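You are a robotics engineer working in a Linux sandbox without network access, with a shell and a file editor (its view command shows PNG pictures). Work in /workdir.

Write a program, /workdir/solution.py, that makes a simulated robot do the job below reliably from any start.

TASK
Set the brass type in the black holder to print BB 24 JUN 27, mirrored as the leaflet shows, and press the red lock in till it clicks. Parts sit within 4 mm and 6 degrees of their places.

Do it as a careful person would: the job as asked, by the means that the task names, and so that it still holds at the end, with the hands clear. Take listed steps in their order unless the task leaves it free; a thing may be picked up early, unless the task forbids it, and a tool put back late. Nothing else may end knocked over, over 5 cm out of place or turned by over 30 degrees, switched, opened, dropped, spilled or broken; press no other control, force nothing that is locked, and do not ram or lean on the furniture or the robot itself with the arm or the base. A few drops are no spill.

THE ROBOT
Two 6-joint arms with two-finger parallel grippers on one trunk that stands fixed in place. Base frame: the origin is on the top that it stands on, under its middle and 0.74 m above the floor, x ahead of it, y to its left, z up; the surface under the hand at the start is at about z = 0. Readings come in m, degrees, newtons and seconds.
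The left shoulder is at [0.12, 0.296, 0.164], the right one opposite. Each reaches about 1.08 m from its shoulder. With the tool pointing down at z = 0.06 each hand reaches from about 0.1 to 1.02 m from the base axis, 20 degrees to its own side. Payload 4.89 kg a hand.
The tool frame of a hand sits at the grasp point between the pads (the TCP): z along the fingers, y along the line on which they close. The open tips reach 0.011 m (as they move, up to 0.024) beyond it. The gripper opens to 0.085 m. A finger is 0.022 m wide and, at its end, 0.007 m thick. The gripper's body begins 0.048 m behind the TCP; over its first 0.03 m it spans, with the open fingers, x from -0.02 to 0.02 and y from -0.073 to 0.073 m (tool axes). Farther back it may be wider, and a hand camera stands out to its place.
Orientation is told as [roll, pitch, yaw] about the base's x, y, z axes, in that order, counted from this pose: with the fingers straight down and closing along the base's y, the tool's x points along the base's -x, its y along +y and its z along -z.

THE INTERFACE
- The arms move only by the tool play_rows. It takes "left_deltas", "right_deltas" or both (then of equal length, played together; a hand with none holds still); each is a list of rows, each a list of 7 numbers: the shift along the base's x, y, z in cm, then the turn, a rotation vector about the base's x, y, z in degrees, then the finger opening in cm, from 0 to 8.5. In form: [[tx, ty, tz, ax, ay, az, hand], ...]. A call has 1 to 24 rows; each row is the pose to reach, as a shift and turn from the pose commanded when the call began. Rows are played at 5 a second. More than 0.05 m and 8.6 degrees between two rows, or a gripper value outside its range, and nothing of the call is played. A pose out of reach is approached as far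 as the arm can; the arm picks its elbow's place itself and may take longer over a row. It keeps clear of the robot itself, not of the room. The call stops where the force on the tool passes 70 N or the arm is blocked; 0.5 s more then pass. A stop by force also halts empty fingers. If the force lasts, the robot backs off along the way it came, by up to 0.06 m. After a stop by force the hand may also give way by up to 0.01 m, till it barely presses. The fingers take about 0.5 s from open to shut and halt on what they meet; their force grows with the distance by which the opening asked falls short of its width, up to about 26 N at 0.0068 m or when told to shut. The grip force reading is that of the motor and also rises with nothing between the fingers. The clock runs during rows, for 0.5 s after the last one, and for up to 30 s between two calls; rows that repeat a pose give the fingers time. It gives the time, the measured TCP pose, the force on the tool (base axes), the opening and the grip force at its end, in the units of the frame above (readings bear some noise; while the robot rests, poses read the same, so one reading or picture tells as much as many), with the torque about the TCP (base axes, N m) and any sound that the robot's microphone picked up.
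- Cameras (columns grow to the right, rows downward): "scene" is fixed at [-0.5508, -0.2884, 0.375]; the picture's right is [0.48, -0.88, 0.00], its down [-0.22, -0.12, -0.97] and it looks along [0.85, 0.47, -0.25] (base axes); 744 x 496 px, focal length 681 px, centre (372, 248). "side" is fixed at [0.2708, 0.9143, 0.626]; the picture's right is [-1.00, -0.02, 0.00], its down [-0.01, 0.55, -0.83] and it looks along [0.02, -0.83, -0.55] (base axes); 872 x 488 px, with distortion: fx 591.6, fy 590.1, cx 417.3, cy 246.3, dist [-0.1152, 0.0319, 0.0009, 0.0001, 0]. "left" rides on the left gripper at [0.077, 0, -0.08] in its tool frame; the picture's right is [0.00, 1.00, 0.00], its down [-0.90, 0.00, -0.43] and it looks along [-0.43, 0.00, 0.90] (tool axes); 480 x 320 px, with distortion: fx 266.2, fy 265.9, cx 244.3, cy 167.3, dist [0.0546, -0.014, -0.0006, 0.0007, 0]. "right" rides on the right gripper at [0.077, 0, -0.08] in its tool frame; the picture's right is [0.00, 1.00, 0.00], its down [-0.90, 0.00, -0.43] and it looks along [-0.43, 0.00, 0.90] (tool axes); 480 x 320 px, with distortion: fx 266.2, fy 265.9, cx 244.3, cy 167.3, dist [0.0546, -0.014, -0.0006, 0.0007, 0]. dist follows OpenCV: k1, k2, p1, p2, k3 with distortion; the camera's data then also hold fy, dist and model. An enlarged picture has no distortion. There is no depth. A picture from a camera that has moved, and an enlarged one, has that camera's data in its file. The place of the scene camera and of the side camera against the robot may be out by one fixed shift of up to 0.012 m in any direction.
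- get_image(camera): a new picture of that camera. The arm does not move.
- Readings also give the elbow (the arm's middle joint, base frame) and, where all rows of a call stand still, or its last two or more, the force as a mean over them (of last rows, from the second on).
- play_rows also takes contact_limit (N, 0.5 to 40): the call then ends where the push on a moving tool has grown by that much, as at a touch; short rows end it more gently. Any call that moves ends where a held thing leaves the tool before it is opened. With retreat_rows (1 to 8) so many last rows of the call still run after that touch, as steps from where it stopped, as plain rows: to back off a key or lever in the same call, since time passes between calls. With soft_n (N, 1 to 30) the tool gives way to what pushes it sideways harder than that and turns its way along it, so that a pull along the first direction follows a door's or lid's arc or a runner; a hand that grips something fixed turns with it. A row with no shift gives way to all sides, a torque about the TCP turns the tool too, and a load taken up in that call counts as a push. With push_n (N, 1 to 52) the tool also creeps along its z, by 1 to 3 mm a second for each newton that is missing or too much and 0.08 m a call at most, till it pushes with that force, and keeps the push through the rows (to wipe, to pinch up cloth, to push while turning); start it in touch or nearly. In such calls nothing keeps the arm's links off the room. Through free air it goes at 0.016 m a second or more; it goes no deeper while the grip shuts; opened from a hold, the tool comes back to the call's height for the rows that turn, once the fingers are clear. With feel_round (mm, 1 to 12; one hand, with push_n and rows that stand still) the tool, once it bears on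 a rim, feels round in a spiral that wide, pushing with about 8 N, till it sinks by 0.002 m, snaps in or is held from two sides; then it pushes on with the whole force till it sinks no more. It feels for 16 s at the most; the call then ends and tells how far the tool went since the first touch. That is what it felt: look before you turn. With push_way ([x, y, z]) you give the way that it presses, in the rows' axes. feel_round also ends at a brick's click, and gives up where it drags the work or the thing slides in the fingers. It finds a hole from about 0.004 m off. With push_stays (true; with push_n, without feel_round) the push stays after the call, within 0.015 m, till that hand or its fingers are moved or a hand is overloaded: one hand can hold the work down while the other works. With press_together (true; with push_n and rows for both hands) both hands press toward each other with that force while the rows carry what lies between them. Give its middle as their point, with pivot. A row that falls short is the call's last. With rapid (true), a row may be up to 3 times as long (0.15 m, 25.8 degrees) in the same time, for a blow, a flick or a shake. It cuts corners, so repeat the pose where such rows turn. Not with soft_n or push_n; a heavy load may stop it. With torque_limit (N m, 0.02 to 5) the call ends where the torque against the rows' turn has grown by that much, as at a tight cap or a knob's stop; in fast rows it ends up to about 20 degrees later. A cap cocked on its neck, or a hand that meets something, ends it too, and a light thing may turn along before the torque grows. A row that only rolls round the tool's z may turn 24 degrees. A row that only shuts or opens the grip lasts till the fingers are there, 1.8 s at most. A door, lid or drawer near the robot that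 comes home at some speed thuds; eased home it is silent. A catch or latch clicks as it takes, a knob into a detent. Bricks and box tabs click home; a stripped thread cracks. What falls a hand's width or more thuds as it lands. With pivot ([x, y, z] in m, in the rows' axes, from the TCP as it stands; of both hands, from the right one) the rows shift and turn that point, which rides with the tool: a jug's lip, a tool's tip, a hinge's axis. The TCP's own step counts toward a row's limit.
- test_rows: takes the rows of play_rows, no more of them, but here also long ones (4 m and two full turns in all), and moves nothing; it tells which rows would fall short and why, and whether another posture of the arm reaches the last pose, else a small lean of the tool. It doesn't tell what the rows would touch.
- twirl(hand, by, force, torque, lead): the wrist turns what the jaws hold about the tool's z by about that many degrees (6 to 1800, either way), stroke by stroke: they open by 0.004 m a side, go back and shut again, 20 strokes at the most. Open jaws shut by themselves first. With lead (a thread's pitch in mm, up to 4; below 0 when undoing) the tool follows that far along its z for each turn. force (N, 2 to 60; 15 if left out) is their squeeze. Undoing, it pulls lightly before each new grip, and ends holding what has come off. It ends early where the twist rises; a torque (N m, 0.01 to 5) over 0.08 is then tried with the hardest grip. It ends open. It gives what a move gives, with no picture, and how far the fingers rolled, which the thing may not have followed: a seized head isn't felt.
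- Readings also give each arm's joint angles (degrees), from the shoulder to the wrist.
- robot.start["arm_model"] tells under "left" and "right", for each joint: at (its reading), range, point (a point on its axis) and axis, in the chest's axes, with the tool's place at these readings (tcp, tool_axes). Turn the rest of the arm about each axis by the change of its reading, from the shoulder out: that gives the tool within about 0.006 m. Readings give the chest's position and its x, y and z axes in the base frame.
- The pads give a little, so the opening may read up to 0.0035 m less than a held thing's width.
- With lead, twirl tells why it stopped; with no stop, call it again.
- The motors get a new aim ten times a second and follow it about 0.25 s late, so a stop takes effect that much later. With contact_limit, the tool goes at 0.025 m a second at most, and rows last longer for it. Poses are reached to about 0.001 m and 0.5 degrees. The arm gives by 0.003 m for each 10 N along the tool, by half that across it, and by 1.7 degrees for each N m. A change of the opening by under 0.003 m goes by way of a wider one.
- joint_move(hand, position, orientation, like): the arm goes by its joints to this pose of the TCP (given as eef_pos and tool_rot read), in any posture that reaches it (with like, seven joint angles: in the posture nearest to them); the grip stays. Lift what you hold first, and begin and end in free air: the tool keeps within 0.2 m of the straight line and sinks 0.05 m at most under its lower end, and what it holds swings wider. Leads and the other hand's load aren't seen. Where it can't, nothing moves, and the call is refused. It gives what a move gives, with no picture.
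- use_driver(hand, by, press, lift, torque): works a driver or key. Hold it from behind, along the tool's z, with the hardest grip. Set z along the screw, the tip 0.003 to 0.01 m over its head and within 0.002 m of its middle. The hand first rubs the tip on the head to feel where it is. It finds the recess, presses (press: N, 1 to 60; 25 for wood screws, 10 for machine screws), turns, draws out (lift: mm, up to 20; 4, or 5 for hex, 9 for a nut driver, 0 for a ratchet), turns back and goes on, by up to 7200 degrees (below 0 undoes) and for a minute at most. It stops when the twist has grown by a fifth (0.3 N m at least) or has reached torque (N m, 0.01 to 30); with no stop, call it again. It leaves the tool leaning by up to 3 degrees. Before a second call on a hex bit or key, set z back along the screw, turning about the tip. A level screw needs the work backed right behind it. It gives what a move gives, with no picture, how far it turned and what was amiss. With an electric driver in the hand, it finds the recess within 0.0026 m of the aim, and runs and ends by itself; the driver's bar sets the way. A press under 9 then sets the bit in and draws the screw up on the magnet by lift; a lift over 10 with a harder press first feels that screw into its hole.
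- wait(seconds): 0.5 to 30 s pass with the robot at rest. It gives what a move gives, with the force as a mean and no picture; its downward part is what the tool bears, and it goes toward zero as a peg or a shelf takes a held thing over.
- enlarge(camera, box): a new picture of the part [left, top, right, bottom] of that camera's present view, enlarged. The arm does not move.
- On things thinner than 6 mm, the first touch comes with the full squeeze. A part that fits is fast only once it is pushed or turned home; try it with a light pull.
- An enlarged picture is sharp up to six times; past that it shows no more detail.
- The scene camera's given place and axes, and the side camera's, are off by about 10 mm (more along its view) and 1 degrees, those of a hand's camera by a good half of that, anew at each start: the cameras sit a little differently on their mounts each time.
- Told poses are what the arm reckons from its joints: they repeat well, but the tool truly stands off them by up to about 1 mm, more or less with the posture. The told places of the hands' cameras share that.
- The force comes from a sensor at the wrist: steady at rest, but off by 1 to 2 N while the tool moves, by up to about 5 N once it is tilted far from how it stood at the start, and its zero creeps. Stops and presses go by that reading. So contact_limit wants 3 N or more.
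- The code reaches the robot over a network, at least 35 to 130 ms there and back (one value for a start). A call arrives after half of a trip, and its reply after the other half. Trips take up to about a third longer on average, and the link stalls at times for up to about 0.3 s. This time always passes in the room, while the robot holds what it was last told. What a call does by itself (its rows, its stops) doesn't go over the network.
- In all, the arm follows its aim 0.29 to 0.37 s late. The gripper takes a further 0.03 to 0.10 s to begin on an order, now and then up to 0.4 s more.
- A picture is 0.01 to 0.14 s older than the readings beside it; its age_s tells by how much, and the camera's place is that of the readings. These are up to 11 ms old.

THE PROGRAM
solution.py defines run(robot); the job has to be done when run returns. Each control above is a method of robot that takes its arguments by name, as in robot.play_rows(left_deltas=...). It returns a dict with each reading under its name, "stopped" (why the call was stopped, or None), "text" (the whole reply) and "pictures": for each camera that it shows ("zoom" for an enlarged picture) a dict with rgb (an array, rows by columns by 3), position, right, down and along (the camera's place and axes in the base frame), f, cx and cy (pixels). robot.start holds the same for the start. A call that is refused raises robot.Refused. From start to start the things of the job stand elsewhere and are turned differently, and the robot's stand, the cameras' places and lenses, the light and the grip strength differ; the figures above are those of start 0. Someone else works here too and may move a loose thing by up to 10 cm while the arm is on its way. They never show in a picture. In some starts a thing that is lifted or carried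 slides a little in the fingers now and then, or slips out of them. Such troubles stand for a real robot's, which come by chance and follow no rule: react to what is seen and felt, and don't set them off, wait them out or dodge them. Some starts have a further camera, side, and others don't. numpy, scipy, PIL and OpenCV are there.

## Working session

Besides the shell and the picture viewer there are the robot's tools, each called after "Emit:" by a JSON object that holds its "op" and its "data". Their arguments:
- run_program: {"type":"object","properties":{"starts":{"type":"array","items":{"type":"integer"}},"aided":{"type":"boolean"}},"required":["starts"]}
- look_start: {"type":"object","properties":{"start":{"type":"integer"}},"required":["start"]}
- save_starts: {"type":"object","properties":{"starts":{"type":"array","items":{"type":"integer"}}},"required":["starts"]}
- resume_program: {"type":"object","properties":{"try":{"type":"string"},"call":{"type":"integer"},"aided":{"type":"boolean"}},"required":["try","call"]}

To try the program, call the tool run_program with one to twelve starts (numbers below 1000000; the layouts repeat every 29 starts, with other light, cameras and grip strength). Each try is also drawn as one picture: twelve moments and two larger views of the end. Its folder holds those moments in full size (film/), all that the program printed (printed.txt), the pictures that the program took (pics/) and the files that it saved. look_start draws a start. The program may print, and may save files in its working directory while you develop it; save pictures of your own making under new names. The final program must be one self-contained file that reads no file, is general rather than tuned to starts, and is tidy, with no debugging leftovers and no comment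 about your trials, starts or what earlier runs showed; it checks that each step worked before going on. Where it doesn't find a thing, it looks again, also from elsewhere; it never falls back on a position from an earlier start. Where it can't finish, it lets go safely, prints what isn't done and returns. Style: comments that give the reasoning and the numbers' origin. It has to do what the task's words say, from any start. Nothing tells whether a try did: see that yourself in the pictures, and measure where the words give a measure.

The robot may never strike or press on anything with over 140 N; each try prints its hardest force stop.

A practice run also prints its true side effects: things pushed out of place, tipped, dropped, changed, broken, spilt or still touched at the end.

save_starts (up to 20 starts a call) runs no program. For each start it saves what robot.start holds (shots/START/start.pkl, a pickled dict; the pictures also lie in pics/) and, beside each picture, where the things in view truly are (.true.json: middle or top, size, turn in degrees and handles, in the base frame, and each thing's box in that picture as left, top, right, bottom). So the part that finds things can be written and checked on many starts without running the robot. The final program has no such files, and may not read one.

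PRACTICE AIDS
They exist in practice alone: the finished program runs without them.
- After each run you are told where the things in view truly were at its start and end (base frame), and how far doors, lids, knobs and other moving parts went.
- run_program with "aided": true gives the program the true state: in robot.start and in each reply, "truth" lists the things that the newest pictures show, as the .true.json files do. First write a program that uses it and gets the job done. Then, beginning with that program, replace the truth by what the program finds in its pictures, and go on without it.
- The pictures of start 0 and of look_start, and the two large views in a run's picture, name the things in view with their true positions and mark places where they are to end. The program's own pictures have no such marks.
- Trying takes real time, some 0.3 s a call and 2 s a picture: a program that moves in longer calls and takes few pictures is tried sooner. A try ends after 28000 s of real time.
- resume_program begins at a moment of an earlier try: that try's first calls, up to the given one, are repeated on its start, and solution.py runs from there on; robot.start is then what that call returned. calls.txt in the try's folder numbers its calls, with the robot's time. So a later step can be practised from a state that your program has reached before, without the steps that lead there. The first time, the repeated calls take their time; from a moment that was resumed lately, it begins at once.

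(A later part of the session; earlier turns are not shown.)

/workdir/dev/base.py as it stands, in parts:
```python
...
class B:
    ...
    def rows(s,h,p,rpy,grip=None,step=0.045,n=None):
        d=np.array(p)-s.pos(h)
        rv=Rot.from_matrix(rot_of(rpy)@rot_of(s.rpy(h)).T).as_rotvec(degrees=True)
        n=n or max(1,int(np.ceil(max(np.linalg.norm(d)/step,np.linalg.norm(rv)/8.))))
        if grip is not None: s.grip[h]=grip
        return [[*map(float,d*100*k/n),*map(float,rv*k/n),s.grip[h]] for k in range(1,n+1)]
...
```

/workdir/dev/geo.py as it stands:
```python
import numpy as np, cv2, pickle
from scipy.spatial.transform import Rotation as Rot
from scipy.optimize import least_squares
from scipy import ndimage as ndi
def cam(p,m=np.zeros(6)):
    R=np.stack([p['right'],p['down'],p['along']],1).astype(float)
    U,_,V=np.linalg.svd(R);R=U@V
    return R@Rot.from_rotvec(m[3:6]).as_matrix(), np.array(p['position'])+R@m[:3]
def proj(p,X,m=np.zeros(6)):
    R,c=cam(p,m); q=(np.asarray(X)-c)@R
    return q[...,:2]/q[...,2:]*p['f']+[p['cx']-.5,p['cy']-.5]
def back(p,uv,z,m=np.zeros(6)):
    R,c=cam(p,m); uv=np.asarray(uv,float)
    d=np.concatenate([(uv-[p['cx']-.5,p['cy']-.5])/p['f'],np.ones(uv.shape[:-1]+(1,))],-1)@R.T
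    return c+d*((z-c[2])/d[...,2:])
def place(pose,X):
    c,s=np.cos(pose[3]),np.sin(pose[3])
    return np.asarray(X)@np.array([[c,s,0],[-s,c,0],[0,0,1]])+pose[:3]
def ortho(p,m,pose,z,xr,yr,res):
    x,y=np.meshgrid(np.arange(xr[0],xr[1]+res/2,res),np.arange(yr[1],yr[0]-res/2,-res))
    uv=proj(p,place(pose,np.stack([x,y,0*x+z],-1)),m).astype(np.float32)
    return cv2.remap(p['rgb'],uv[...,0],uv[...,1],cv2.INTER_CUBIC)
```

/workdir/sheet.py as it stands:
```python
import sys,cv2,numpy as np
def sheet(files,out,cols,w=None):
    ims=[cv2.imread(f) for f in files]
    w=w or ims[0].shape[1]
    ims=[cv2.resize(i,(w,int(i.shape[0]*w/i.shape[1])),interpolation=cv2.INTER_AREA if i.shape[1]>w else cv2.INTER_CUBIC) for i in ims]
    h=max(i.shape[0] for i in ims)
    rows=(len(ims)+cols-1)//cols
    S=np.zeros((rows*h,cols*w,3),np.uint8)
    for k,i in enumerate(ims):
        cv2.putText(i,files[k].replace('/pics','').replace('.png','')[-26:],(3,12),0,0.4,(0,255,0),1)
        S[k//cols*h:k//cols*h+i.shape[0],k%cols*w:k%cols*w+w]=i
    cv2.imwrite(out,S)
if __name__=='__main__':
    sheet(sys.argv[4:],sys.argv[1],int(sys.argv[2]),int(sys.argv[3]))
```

Emit:
{"op": "run_program", "data": {"starts": [0]}}

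```text
start 0: the program ran to its end; ended at 32 s after 23 calls; force stops 0; side effects: none; picture: runs/008_start0/film.png
truly, at the start (base frame, m): figure seven type slug middle [0.443, 0.42, 0.013], turned -11.0 degrees; figure two type slug middle [0.393, 0.058, 0.013], turned 21.0 degrees; june type slug middle [0.161, -0.105, 0.013], turned 28.0 degrees; figure four type slug middle [0.066, 0.122, 0.013], turned 112.0 degrees; figure two type slug middle [0.219, 0.083, 0.013], turned -107.0 degrees; best before type slug middle [0.481, -0.217, 0.013], turned -19.0 degrees; type lock middle [0.205, 0.035, 0.017], turned -59.0 degrees; leaflet middle [0.595, 0.078, 0.133], turned -106.0 degrees; july type slug middle [0.29, -0.225, 0.018], turned -88.0 degrees; figure five type slug middle [0.29, 0.335, 0.018], turned -88.0 degrees; figure three type slug middle [0.36, 0.27, 0.018], turned -92.0 degrees; word tray middle [0.325, -0.27, 0.006], turned -90.0 degrees; january type slug middle [0.36, -0.315, 0.018], turned -87.0 degrees; figure tray middle [0.325, 0.27, 0.006], turned -90.0 degrees
truly, at the end (base frame, m): figure seven type slug middle [0.443, 0.42, 0.013], turned -11.0 degrees; figure two type slug middle [0.393, 0.058, 0.013], turned 21.0 degrees; june type slug middle [0.161, -0.105, 0.013], turned 28.0 degrees; figure four type slug middle [0.066, 0.122, 0.013], turned 112.0 degrees; figure two type slug middle [0.219, 0.083, 0.013], turned -107.0 degrees; best before type slug middle [0.481, -0.217, 0.013], turned -19.0 degrees; type lock middle [0.205, 0.035, 0.017], turned -59.0 degrees; figure tray middle [0.325, 0.27, 0.006], turned -90.0 degrees; figure three type slug middle [0.36, 0.27, 0.018], turned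 -92.0 degrees; figure five type slug middle [0.29, 0.335, 0.018], turned -88.0 degrees; leaflet middle [0.595, 0.078, 0.133], turned -106.0 degrees; july type slug middle [0.29, -0.225, 0.018], turned -88.0 degrees; word tray middle [0.325, -0.27, 0.006], turned -90.0 degrees; january type slug middle [0.36, -0.315, 0.018], turned -87.0 degrees
```

```bash
cd /workdir; python3 sheet.py /tmp/a.png 4 480 $(ls runs/008_start0/pics/*.png | tail -n +5)
```

```text
(no output)
```

View /tmp/a.png

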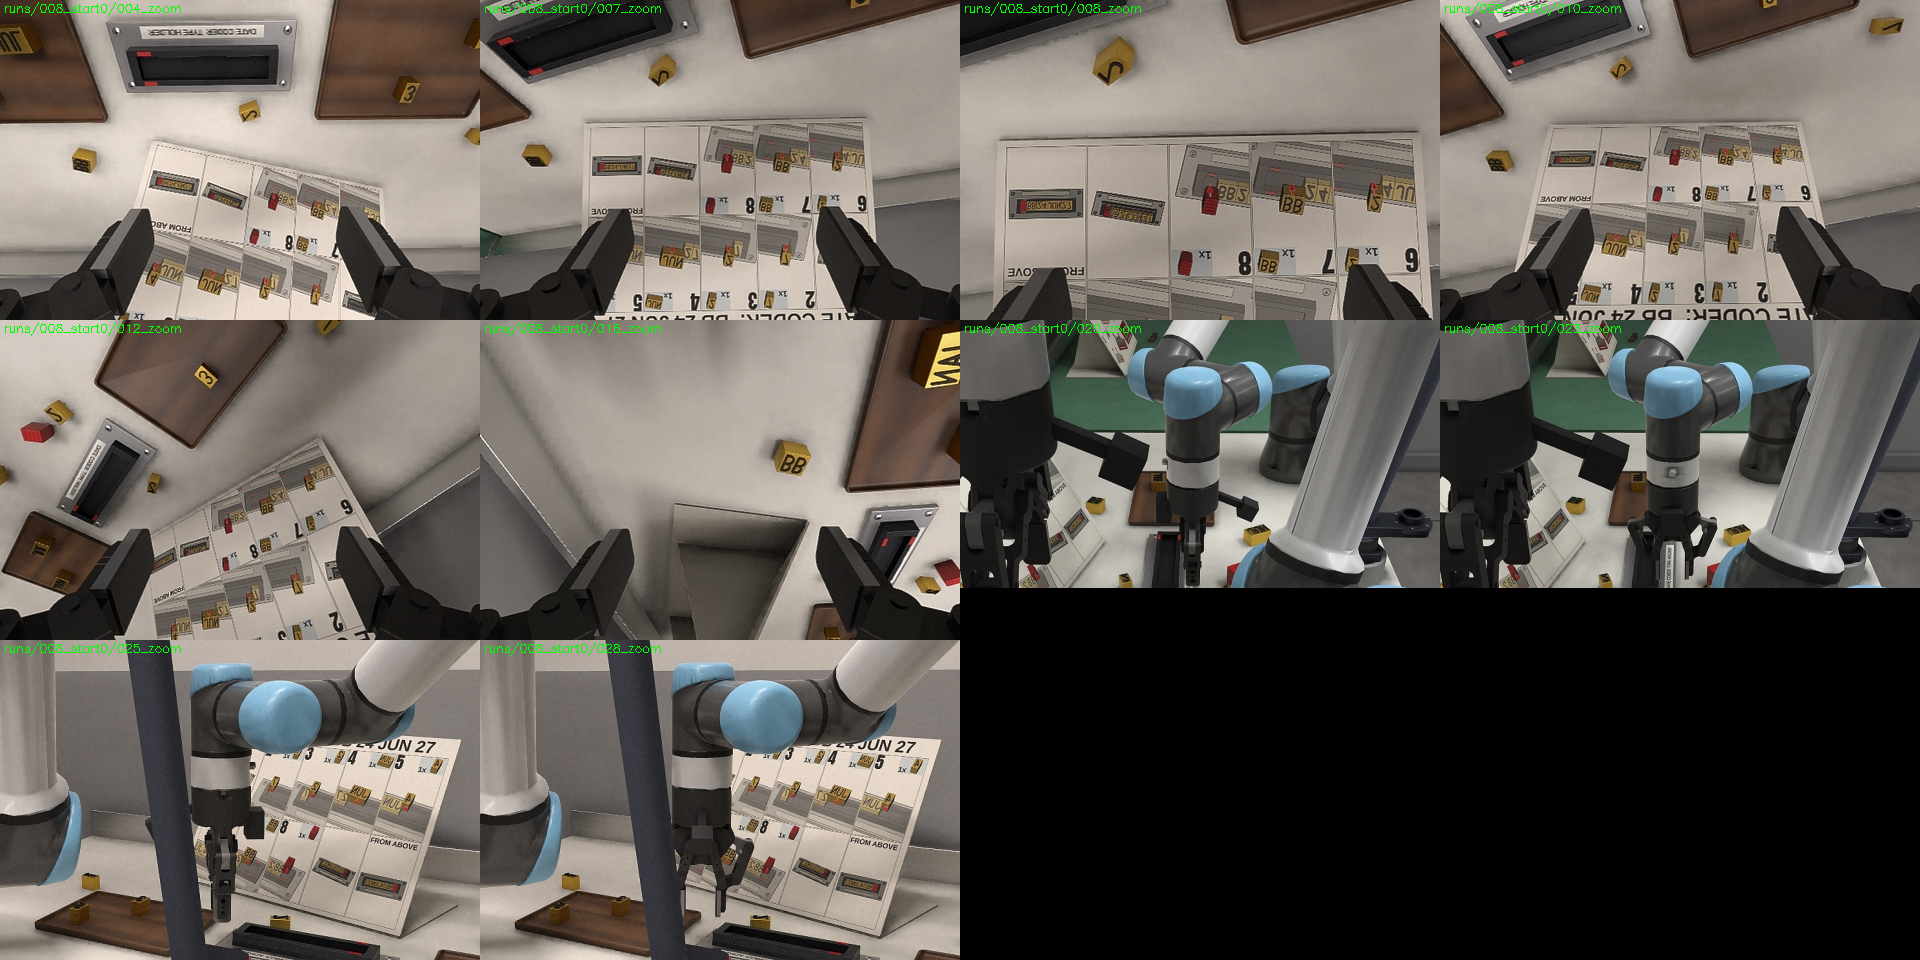

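```bash
cd /workdir/dev; cat > lf.py <<'E'
from geo import *
L=pickle.load(open('../runs/008_start0/log.pkl','rb'))
m,P=pickle.load(open('ba1.pkl','rb'))
def rect(p,x,res=.0005):
    a=np.radians(-106);pose=np.array([0.595,0.078,0,a+x[2]])
    u,v=np.meshgrid(np.arange(-.22,.22,res),np.arange(.32,-.01,-res))
    X=np.stack([u,-.0965+x[0]+v*np.cos(x[1]),v*np.sin(x[1])],-1)
    uv=proj(p,place(pose,X),m).astype(np.float32)
    return cv2.remap(p['rgb'],uv[...,0],uv[...,1],cv2.INTER_CUBIC),(uv[...,0]>0)&(uv[...,0]<479)&(uv[...,1]>0)&(uv[...,1]<319)
from scipy.optimize import minimize
def cost(x):
    R=[rect(L[i]['pic'],x*[.01,.1,.02]+[0,1.1,0],.0015) for i in range(5)];c=0
    G=[]
    for im,ok in R:
        g=im.mean(2);ok=ok&(ndi.gaussian_filter(g,4)>70);g=ndi.gaussian_filter(g,1)-ndi.gaussian_filter(g,6);G.append((g,ok))
    for i in range(5):
        for j in range(i):
            ok=G[i][1]&G[j][1];c-=np.corrcoef(G[i][0][ok],G[j][0][ok])[0,1]
    return c/10
r=minimize(cost,[0,0,0],method='Nelder-Mead',options=dict(initial_simplex=[[0,0,0],[.5,0,0],[0,.5,0],[0,0,.5]],xatol=.005));x=r.x*[.01,.1,.02]+[0,1.1,0];print(r.fun,x[0],np.degrees(x[1:]))
ims=[]
for i in(2,3,1,0):
    o=rect(L[i]['pic'],x)[0][:,:,::-1].copy()
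    for a in range(-220,221,20):
        cv2.putText(o,str(a),((a+220)*2-8,655),0,.3,(255,0,0))
        for b in range(0,321,20):
            cv2.circle(o,((a+220)*2,(320-b)*2),1,(255,0,0),-1)
            if a==-220: cv2.putText(o,str(b),(2,(320-b)*2),0,.3,(255,0,0))
    ims.append(o)
cv2.imwrite('/tmp/a.png',np.vstack([np.hstack(ims[:2]),np.hstack(ims[2:])]))
E
python3 lf.py
```

```text
-0.8036964370507731 -0.0048605693359952675 [59.61595454  0.25971807]
```

View /tmp/a.png

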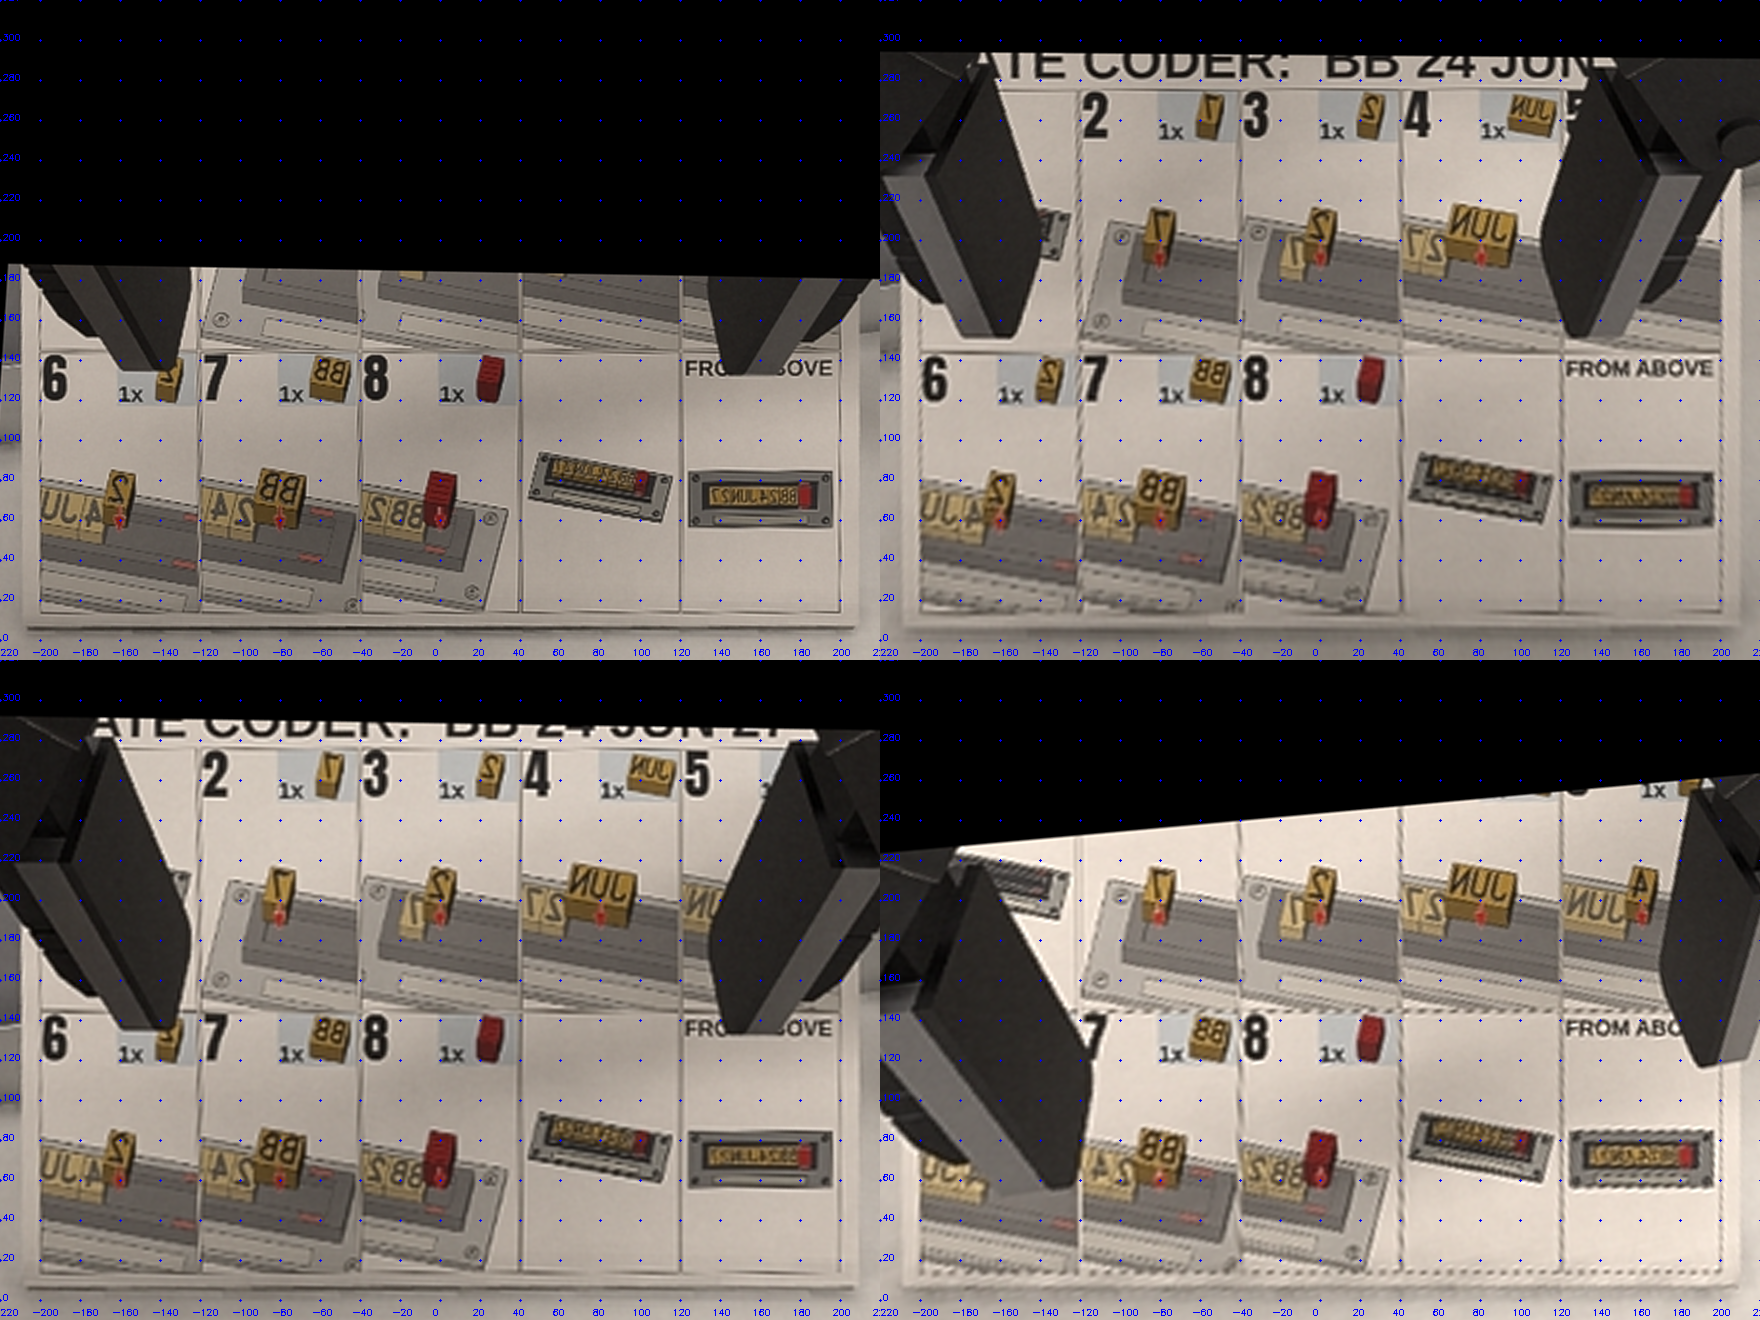

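```bash
cd /workdir; mkdir -p src; cat > src/1_head.py <<'E'
"""Set the date coder's brass type to print BB 24 JUN 27 and press the red lock home.

The hand cameras do all the seeing. Each is first calibrated on the holder, which is
screwed to the table. Every part is then read by its raised glyph, gripped across its
28 mm, measured again in the fingers together with the pocket, and lowered in by touch.
Lengths are in metres and angles in radians unless a comment says otherwise; a pose is
a 4 x 4 matrix in the base frame.
"""
from functools import lru_cache
from itertools import product

import cv2
import numpy as np
from scipy import ndimage
from scipy.optimize import least_squares, minimize
from scipy.spatial.transform import Rotation

MM = 0.001
DEG = np.pi / 180

# ---------------------------------------------------------------------------------------
# The things of the job. Their sizes were measured in enlarged hand-camera pictures.
# ---------------------------------------------------------------------------------------

# Part frame: origin in the middle, x along the line of print, y to the top of the
# letters, z out of the printing face.
LOCK = "lock"
WIDTH = {"2": 16, "3": 16, "4": 16, "5": 16, "7": 16, "BB": 30,
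         "JAN": 44, "JUN": 44, "JUL": 44, LOCK: 20}
SIZE = {kind: np.array([width, 28, 34 if kind == LOCK else 26]) * MM
        for kind, width in WIDTH.items()}
SLUGS = [kind for kind in WIDTH if kind != LOCK]

# Steps 2 to 8 of the leaflet: from the holder's plain end to its red marks.
ROW = ["7", "2", "JUN", "4", "2", "BB", LOCK]

# Holder frame: origin on the table under the pocket's middle, x towards the red marks,
# y away from the label. A part stands right when its frame is parallel to this one.
POCKET = np.array([81.3, 14.75]) * MM    # half length, half width
BLOCK = np.array([92.3, 21.75]) * MM     # half sizes of the black block
PLATE = np.array([[-112, -47], [112, 37]]) * MM
LABEL = np.array([[-70, -42], [70, -29]]) * MM
MARKS = [np.array([[62.6, y - 2.5], [78.6, y + 2.5]]) * MM for y in (-18.6, 18.6)]
PLATE_TOP, FLOOR, RIM = 8 * MM, 16 * MM, 26 * MM

# The leaflet leans back at 60 degrees on a flat foot. Its frame: origin in the middle of
# the line where the sheet's plane meets the table, x along the print, y to the back.
LEAFLET_SLOPE = 60 * DEG
LEAFLET = np.array([420, 198, 265]) * MM

STROKE, RELIEF = 2.4 * MM, 0.8 * MM      # width and height of a glyph's strokes


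def arc(x, y, rx, ry, start, end):
    """Points on an elliptic arc, from start to end degrees."""
    angles = np.linspace(start, end, 9) * DEG
    return list(zip(x + rx * np.cos(angles), y + ry * np.sin(angles)))


# The middle lines of the strokes in mm, mirrored as they stand on the slugs. The spare
# slugs are listed too, so that each is read as what it is and not as its nearest likeness.
LETTER_PITCH = 13.7
FONT = {
    "2": [arc(0, 5.3, 4.3, 4.35, 6, 200) + [(4.3, -9.65), (-4.3, -9.65)]],
    "3": [arc(0.1, 5.1, 3.85, 4.55, 20, 270), arc(0.1, -4.55, 4.35, 5.1, 90, 340)],
    "4": [[(-2.65, -9.65), (-2.65, 9.65), (4.25, -4.3), (-4.9, -4.3)]],
    "5": [[(-3.65, 9.65), (3.25, 9.65), (3.65, 0.9)] + arc(0.1, -3.6, 4.35, 6.0, 87, 336)],
    "7": [[(4.3, 9.65), (-4.3, 9.65), (1.75, -9.65)]],
    "A": [[(-4.35, -9.65), (0, 9.65), (4.35, -9.65)], [(-3, -3.9), (3, -3.9)]],
    "B": [[(4.4, 0.55)] + arc(0.6, 5.1, 4.2, 4.55, 270, 90) + [(4.4, 9.65), (4.4, -9.65)]
          + arc(0.5, -4.55, 4.7, 5.1, 270, 90)],
    "J": [[(-3.75, 9.65)] + arc(0.35, -4.9, 4.1, 4.75, 180, 355)],
    "L": [[(4.3, 9.65), (4.3, -9.65), (-4.35, -9.65)]],
    "N": [[(-4.35, 9.65), (-4.35, -9.65), (4.35, 9.65), (4.35, -9.65)]],
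    "U": [[(-4.35, 9.65)] + arc(0, -4.9, 4.35, 4.75, 180, 360) + [(4.35, 9.65)]],
}


# ---------------------------------------------------------------------------------------
# Poses
# ---------------------------------------------------------------------------------------

def pose_of(position=(0, 0, 0), turn=(0, 0, 0)):
    """The pose with this position and rotation vector."""
    pose = np.eye(4)
    pose[:3, :3] = Rotation.from_rotvec(turn).as_matrix()
    pose[:3, 3] = position
    return pose


def level(x, y, z, yaw):
    return pose_of((x, y, z), (0, 0, yaw))


def nudged(pose, step):
    """The pose shifted by step[:3] and turned by step[3:], both in its own axes."""
    return pose @ pose_of(step[:3], step[3:6])


def raised(pose, height):
    return pose_of((0, 0, height)) @ pose


def apply(pose, points):
    return np.asarray(points) @ pose[:3, :3].T + pose[:3, 3]


def inverse(pose):
    return np.linalg.inv(pose)


def turn_of(pose):
    return Rotation.from_matrix(pose[:3, :3]).as_rotvec()


def yaw_of(pose):
    return np.arctan2(pose[1, 0], pose[0, 0])


def wrap(angle):
    return (angle + np.pi) % (2 * np.pi) - np.pi


def apart(a, b):
    """The level distance between two poses."""
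    return np.linalg.norm(a[:2, 3] - b[:2, 3])


def corners(size):
    return np.array(list(product((-0.5, 0.5), repeat=3))) * size


def outline(box, z):
    """The corners of a level rectangle, anticlockwise."""
    (x0, y0), (x1, y1) = box
    return np.array([(x0, y0, z), (x1, y0, z), (x1, y1, z), (x0, y1, z)])


def box_distance(points, pose, size):
    """How far the points are from a box; below zero inside it."""
    beyond = np.abs(apply(inverse(pose), points)) - np.asarray(size) / 2
    return (np.linalg.norm(np.maximum(beyond, 0), axis=-1)
            + np.minimum(beyond.max(axis=-1), 0))


def tip_reach(opening):
    """How far the fingertips stand beyond the TCP, found by touching the table with them."""
    return np.interp(opening, [0.028, 0.038, 0.050, 0.085], [0.0237, 0.0227, 0.0207, 0.011])
E
cat > src/2_view.py <<'E'


# ---------------------------------------------------------------------------------------
# Pictures and edge fitting
# ---------------------------------------------------------------------------------------

def camera_pose(picture):
    axes = np.stack([picture["right"], picture["down"], picture["along"]], axis=1)
    return pose_of(picture["position"], Rotation.from_matrix(axes).as_rotvec())


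def paint(image, pixels, value=1):
    """Fill the convex hull of these pixel positions, to a sixteenth of a pixel."""
    fine = np.clip(np.asarray(pixels) * 16, -1e6, 1e6).round().astype(np.int32)
    cv2.fillConvexPoly(image, cv2.convexHull(fine), value, shift=4)
    return image


class Camera:
    """A hand camera: its told mount on the tool, and what calibration adds to that."""

    def __init__(self, picture, tool):
        self.mount = inverse(tool) @ camera_pose(picture)
        self.f, self.centre = picture["f"], np.array([picture["cx"], picture["cy"]])
        self.size = np.array(picture["rgb"].shape[1::-1])
        self.error = np.zeros(6)
        self.balance = np.ones(3)
        self.calibrated = False

    def learn_colour_cast(self, rgb):
        """The brighter half of a wide view is nearly all bare table, which is grey."""
        light = rgb.mean(axis=2)
        table = np.median(rgb[(light >= np.median(light)) & (light < 245)], axis=0)
        if np.isfinite(table).all():
            self.balance = table.mean() / np.maximum(table, 1)


class View:
    """An enlarged, and so undistorted, picture from a hand camera."""

    def __init__(self, picture, camera, opening):
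        self.rgb = picture["rgb"]
        self.f = picture["f"]
        self.centre = np.array([picture["cx"], picture["cy"]]) - 0.5
        self.camera, self.opening = camera, opening
        self.told = camera_pose(picture)
        self.tool = self.told @ inverse(camera.mount)

    @property
    def eye(self):
        return nudged(self.told, self.camera.error)

    @property
    def colour(self):
        return (self.rgb * self.camera.balance).astype(np.float32)

    def project(self, points, eye=None):
        seen = apply(inverse(self.eye if eye is None else eye), points)
        return seen[..., :2] / np.maximum(seen[..., 2:], 0.01) * self.f + self.centre

    def ground(self, pixels, z):
        """Where the rays through these pixels meet the level z."""
        eye, flat = self.eye, (np.asarray(pixels, float) - self.centre) / self.f
        rays = flat @ eye[:3, :2].T + eye[:3, 2]
        return eye[:3, 3] + rays * (z - eye[2, 3]) / np.minimum(rays[..., 2:], -0.05)

    def pixel_size(self, points):
        return np.linalg.norm(points - self.eye[:3, 3], axis=-1) / self.f

    def blank(self):
        return np.zeros(self.rgb.shape[:2], np.uint8)

    def silhouette(self, pose, size):
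        return paint(self.blank(), self.project(apply(pose, corners(size))))

    def fingers(self):
        """The pixels that the camera's own fingers and their links may cover."""
        inner, tip = self.opening / 2, tip_reach(self.opening)
        # Sections as (half width, from y, to y, z): the pad, then the links behind it.
        sections = [(0.0125, inner + 0.0005, inner + 0.010, tip + 0.002),
                    (0.0135, inner + 0.0005, inner + 0.018, tip - 0.014),
                    (0.0150, inner + 0.0005, inner + 0.022, tip - 0.032),
                    (0.0210, inner - 0.0030, inner + 0.045, tip - 0.044),
                    (0.0210, 0.005, 0.078, -0.050)]
        mask = self.blank()
        for side, pair in product((-1, 1), zip(sections, sections[1:])):
            hull = [(x, side * y, z) for half, near, far, z in pair
                    for x in (-half, half) for y in (near, far)]
            paint(mask, self.project(apply(self.tool, hull)))
        return mask

    def resample(self, image, points):
        """The image's values at the places where these points show; zero outside it."""
        pixels = self.project(points).astype(np.float32)
        return cv2.remap(image, pixels[..., 0], pixels[..., 1], cv2.INTER_LINEAR)


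def grid(pose, half_x, half_y, step):
    """Points on a pose's x-y plane: x runs with the columns, y with the rows."""
    x, y = np.meshgrid(*[np.arange(-round(half / step), round(half / step) + 1) * step
                         for half in (half_x, half_y)])
    return apply(pose, np.stack([x, y, np.zeros_like(x)], axis=-1))


# How a model edge shows: as a mix of red, green and blue that grows outwards across it.
# With ANY, it shows as a change of colour in whatever direction.
DARK, RED, ANY = (0.5, 0.5, 0.0), (-1.0, 0.5, 0.5), (0.0, 0.0, 0.0)


def edge(start, end, inner, mix, spacing):
    """Samples along a straight edge, as rows of point, direction, inner point and mix."""
    length = np.linalg.norm(end - start)
    shares = np.linspace(0.12, 0.88, max(3, int(length / spacing)))
    return np.array([[*(start + share * (end - start)), *(end - start) / length, *inner, *mix]
                     for share in shares])


def box_edges(size, eye, contour_mix, crease_mix, spacing, rise=0.0):
    """The edges of a box that show from eye; its middle lies at the height rise."""
    middle, half, found = np.array([0, 0, rise]), np.asarray(size) / 2, []
    for axis, a, b in product(range(3), (-1, 1), (-1, 1)):
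        i, j = (axis + 1) % 3, (axis + 2) % 3
        facing = int(a * (eye - middle)[i] > half[i]) + int(b * (eye - middle)[j] > half[j])
        mix = (None, contour_mix, crease_mix)[facing]
        if mix is not None:
            ends = np.tile(middle, (2, 1)).astype(float)
            ends[:, [i, j]] += a * half[i], b * half[j]
            ends[:, axis] += -half[axis], half[axis]
            found.append(edge(*ends, middle, mix, spacing))
    return np.vstack(found)


def holder_edges(eye):
    """The block against the plate, the red marks and the label."""
    found = [box_edges([*2 * BLOCK, RIM - PLATE_TOP], eye, DARK, None, 4 * MM,
                       (RIM + PLATE_TOP) / 2)]
    for box, z, mix, spacing in [(MARKS[0], RIM, RED, MM), (MARKS[1], RIM, RED, MM),
                                 (LABEL, PLATE_TOP, ANY, 4 * MM)]:
        ring = outline(box, z)
        found += [edge(ring[i - 1], ring[i], ring.mean(axis=0), mix, spacing) for i in range(4)]
    return np.vstack(found)


def draw_glyphs(kind, step, margin=0.0):
    """A slug's face as grid() samples it, less a margin: 1 on the strokes, 0 on brass."""
    half = np.round((SIZE[kind][:2] / 2 - margin) / step).astype(int)
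    x, y = np.meshgrid(*[np.arange(-n, n + 1) * step for n in half])
    points, nearest = np.stack([x, y], axis=-1), np.full(x.shape, np.inf)
    for index, letter in enumerate(kind):
        shift = ((len(kind) - 1) / 2 - index) * LETTER_PITCH
        for stroke in FONT[letter]:
            line = (np.array(stroke) + [shift, 0]) * MM
            for a, b in zip(line, line[1:]):
                share = np.clip((points - a) @ (b - a) / ((b - a) @ (b - a)), 0, 1)
                gap = np.linalg.norm(points - a - share[..., None] * (b - a), axis=-1)
                nearest = np.minimum(nearest, gap)
    return np.clip((STROKE / 2 - nearest) / step + 0.5, 0, 1).astype(np.float32)


@lru_cache(None)
def glyph_contour(kind):
    """Points about 1 mm apart round the strokes, and the outward normals there."""
    step = 0.1 * MM
    face = ndimage.gaussian_filter(draw_glyphs(kind, step), 1.5)
    rings = cv2.findContours((face > 0.5).astype(np.uint8), cv2.RETR_LIST,
                             cv2.CHAIN_APPROX_NONE)[0]
    pixels = np.vstack([ring[::9, 0] for ring in rings])
    at = tuple(pixels.T[::-1])
    slope = np.stack([g[at] for g in np.gradient(face)[::-1]], axis=1)
    steepness = np.linalg.norm(slope, axis=1, keepdims=True)
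    normals = -slope / steepness
    exact = pixels + normals * (face[at][:, None] - 0.5) / steepness
    return (exact - (np.array(face.shape[::-1]) - 1) / 2) * step, normals


def glyph_edges(kind, eye):
    """A stroke's flank is black too, so on the eye's side the edge lies at its foot."""
    points, normals = glyph_contour(kind)
    if eye[2] < SIZE[kind][2] / 2:
        return np.empty((0, 12))
    away = np.sum((eye[:2] - points) * normals, axis=1) < 0
    z, flat = SIZE[kind][2] / 2 + RELIEF * away, np.zeros(len(points))
    return np.column_stack([points, z, -normals[:, 1], normals[:, 0], flat,
                            points - normals * MM, z, np.tile(DARK, (len(points), 1))])


def part_edges(kind, eye, with_body=True):
    if kind == LOCK:
        return box_edges(SIZE[kind], eye, RED, ANY, MM)
    body = [box_edges(SIZE[kind], eye, ANY, ANY, 1.5 * MM)] if with_body else []
    return np.vstack(body + [glyph_edges(kind, eye)])


class Matches:
    """Where a model's edges really lie in a view, sought within reach of a guessed pose."""

    def __init__(self, view, pose, model, reach, hidden=None):
        edges = model(apply(inverse(pose), view.eye[:3, 3]))
        at, ahead, inner = (view.project(apply(pose, points)) for points in
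                            (edges[:, :3], edges[:, :3] + MM * edges[:, 3:6], edges[:, 6:9]))
        along = (ahead - at) / np.linalg.norm(ahead - at, axis=1, keepdims=True)
        across = along[:, ::-1] * [1, -1]
        across *= np.where(np.sum((at - inner) * across, axis=1) < 0, -1, 1)[:, None]
        scale = view.pixel_size(apply(pose, edges[:, :3]))
        span = max(2.0, reach / np.median(scale)) if len(edges) else 2.0

        # Colour profiles across each edge, in half pixels, each the mean of three lines.
        steps = np.arange(-int(2 * span) - 6, int(2 * span) + 7) / 2
        lines = (at[:, None] + steps[:, None] * across[:, None]).astype(np.float32)
        colour = view.colour
        profiles = np.mean([cv2.remap(colour, lines + (shift * along[:, None]).astype(np.float32),
                                      None, cv2.INTER_LINEAR) for shift in (-1, 0, 1)], axis=0)
        slopes = 2 * ndimage.gaussian_filter1d(profiles, 2.0, axis=1, order=1)
        mix = edges[:, None, 9:]
        strength = np.where(mix.any(axis=2), np.sum(slopes * mix, axis=2),
                            np.linalg.norm(slopes, axis=2) / np.sqrt(3))

        # The strongest step wins, with a lean to the nearer one.
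        peaks = (strength >= np.roll(strength, 1, 1)) & (strength >= np.roll(strength, -1, 1))
        favour = np.where(np.abs(steps) <= span, 1 - 0.5 * (steps / span) ** 2, 0)
        best = np.clip(np.argmax(strength * peaks * favour, axis=1), 1, len(steps) - 2)
        before, top, after = (strength[np.arange(len(best)), best + i] for i in (-1, 0, 1))
        between = 0.25 * (before - after) / np.minimum(before - 2 * top + after, -1e-6)
        offset = steps[best] + np.clip(between, -0.25, 0.25)

        free = np.ones(colour.shape[:2], np.float32) if hidden is None else np.float32(hidden == 0)
        shown = cv2.remap(free, lines[:, [0, len(steps) // 2, -1]], None, cv2.INTER_NEAREST) > 0
        inside = np.all((lines[:, [0, -1]] > 1) & (lines[:, [0, -1]] < view.camera.size - 2),
                        axis=(1, 2))
        visible = inside & shown[:, 1]
        good = visible & (top > 1.5) & (np.abs(steps[best]) <= span)   # 1.5: above the grain
        self.view, self.sought = view, int(visible.sum())
        self.points, self.across, self.scale = edges[good, :3], across[good], scale[good]
        self.found = (at + offset[:, None] * across)[good]

    def misfit(self, pose, eye=None):
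        """For each edge sample, how far the model at this pose lies from it."""
        miss = self.view.project(apply(pose, self.points), eye) - self.found
        return np.sum(miss * self.across, axis=1) * self.scale

    def agreement(self, pose):
        """The share of the edges in sight that fit to within 0.3 mm or one pixel."""
        fits = np.abs(self.misfit(pose)) < np.maximum(0.3 * MM, self.scale)
        return fits.sum() / max(self.sought, 20)


def solve(misfit, spread, tolerance, start=None):
    """The step that fits best, where each of its numbers is expected within its spread.

    Edges that miss by much more than the tolerance count less and less (Cauchy weights),
    since shadows, glints and other things also make edges.
    """
    spread = np.asarray(spread, float)
    units = np.zeros(len(spread)) if start is None else start / spread
    for _ in range(6):
        miss = misfit(units * spread)
        slopes = np.stack([(misfit((units + 0.01 * axis) * spread) - miss) / 0.01
                           for axis in np.eye(len(spread))], axis=1)
        weights = 1 / (tolerance ** 2 + miss ** 2) / 4   # neighbouring samples err alike
        units -= np.linalg.solve(slopes.T @ (slopes * weights[:, None]) + np.eye(len(spread)),
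                                 slopes.T @ (miss * weights) + units)
    return units * spread


def fit(views, guess, model, spread, reaches, hidden=View.fingers):
    """Refine a pose on its edges. Gives the pose and the share of edges that agree."""
    masks, step = [hidden(view) for view in views], np.zeros(6)
    for reach in reaches:
        matches = [Matches(view, nudged(guess, step), model, reach, mask)
                   for view, mask in zip(views, masks)]
        step = solve(lambda s: np.concatenate([m.misfit(nudged(guess, s)) for m in matches]),
                     spread, reach / 5, step)
    pose = nudged(guess, step)
    return pose, np.mean([m.agreement(pose) for m in matches])
E
cat > dev/t1.py <<'E'
exec(open('../src/1_head.py').read()+open('../src/2_view.py').read())
import pickle,time
L=pickle.load(open('../runs/005_start0/log.pkl','rb'))
st=pickle.load(open('../shots/0/start.pkl','rb'))
def tool(r,h):
    T=pose_of(r[h+'_eef_pos']);T[:3,:3]=Rotation.from_euler('xyz',r[h+'_tool_rot'],degrees=True).as_matrix()@np.diag([-1.,1,-1]);return T
cams={h:Camera(st['pictures'][h],tool(st,h)) for h in('left','right')}
m,P=pickle.load(open('ba1.pkl','rb'));cams['right'].error=m
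V=[View(l['pic'],cams[l['hand']],.085) for l in L]
def draw(v,pose,M):
    im=cv2.resize(v.rgb[:,:,::-1],None,fx=2,fy=2,interpolation=cv2.INTER_CUBIC)
    cs=cv2.findContours(cv2.resize(v.fingers(),None,fx=2,fy=2),cv2.RETR_LIST,1)[0];cv2.drawContours(im,cs,-1,(255,0,255))
    for q,e in zip(M.found,M.misfit(pose)): cv2.circle(im,tuple((q*2+.5).round().astype(int)),1,(0,255,0) if abs(e)<.3*MM else (0,0,255),-1)
    return im
E
cat > dev/t2.py <<'E'
exec(open('t1.py').read())
H=level(0.32448,-0.00052,0,-np.pi/2)
# free dimensions: classify the samples by where they lie on the model
def groups(p):
    x,y,z=(p*1000).T;near=lambda a,b:abs(a-b*1000)<.01
    top=near(z,RIM);bot=near(z,PLATE_TOP);lab=y<-26;mark=top&(abs(y)<21.5)&(x>60)&(x<80)
    G={}
    def g(n,m,d): G[n]=m[:,None]*np.array(d if np.ndim(d)==2 else [d])
    sx=np.c_[np.sign(x),0*x,0*x];sy=np.c_[0*x,np.sign(y),0*x]
    g('topx',top&near(abs(x),BLOCK[0]),sx);g('topy',top&near(abs(y),BLOCK[1]),sy)
    g('botx',bot&near(abs(x),BLOCK[0]),sx);g('boty',bot&near(abs(y),BLOCK[1]),sy)
    g('topz',top&~mark,[0,0,1]);g('botz',bot&~lab,[0,0,1]);g('markz',mark,[0,0,1]);g('labz',lab,[0,0,1])
    g('mx0',mark&near(x,MARKS[0][0,0]),[1,0,0]);g('mx1',mark&near(x,MARKS[0][1,0]),[1,0,0])
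    g('myin',mark&near(abs(y),MARKS[1][0,1]),sy);g('myout',mark&near(abs(y),MARKS[1][1,1]),sy)
    for i in(0,1): g(f'lx{i}',lab&near(x,LABEL[i,0]),[1,0,0]);g(f'ly{i}',lab&near(y,LABEL[i,1]),[0,1,0])
    return G
for reach in(2.5*MM,):
    M=[Matches(v,H,holder_edges,reach,v.fingers()) for v in V[:27]]
    G=[groups(k.points) for k in M];names=list(G[0]);P0=[k.points.copy() for k in M];n=len(names)
    def mis(s):
        out=[]
        for i,k in enumerate(M):
            k.points=P0[i]+sum(G[i][a]*s[12+j] for j,a in enumerate(names))
            out.append(k.misfit(pose_of(s[12+n+3*i:15+n+3*i])@nudged(H,s[6:12]),nudged(k.view.told,m+s[:6])))
        return np.concatenate(out)
    sp=[5*MM]*3+[DEG]*3+[5*MM,5*MM,1e-6,.1*DEG,.1*DEG,DEG]+[3*MM]*n+[.1*MM]*81
    s=solve(mis,sp,.5*MM);s=solve(mis,sp,.12*MM,s)
    print('cam',(m+s[:6])[:3]*1000,(m+s[:6])[3:]/DEG,'holder',s[6:9]*1000,s[9:12]/DEG,np.median(abs(mis(s)))*1000)
    print({a:round(s[12+j]*1000,2) for j,a in enumerate(names)})
ims=[draw(V[i],H,Matches(V[i],H,holder_edges,1.5*MM,V[i].fingers())) for i in(0,5,7,11)]
cv2.imwrite('/tmp/a.png',np.vstack([np.hstack(ims[:2]),np.hstack(ims[2:])]))
E
cd dev; time python3 t2.py
```

```text
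cam [ 0.46584165  4.91891583 -8.3946385 ] [ 0.39997475 -0.123591    0.59005363] holder [-7.89988743e-02 -2.08534596e-01  1.13016700e-07] [-0.05707042  0.13862763  0.05838837] 0.053133803492910345
{'topx': np.float64(0.31), 'topy': np.float64(0.4), 'botx': np.float64(0.53), 'boty': np.float64(0.49), 'topz': np.float64(-0.13), 'botz': np.float64(0.05), 'markz': np.float64(1.12), 'labz': np.float64(0.09), 'mx0': np.float64(-0.17), 'mx1': np.float64(0.11), 'myin': np.float64(0.11), 'myout': np.float64(-0.06), 'lx0': np.float64(0.54), 'ly0': np.float64(1.1), 'lx1': np.float64(0.4), 'ly1': np.float64(-1.84)}
real	0m3.343s
user	0m4.586s
sys	0m0.100s
```

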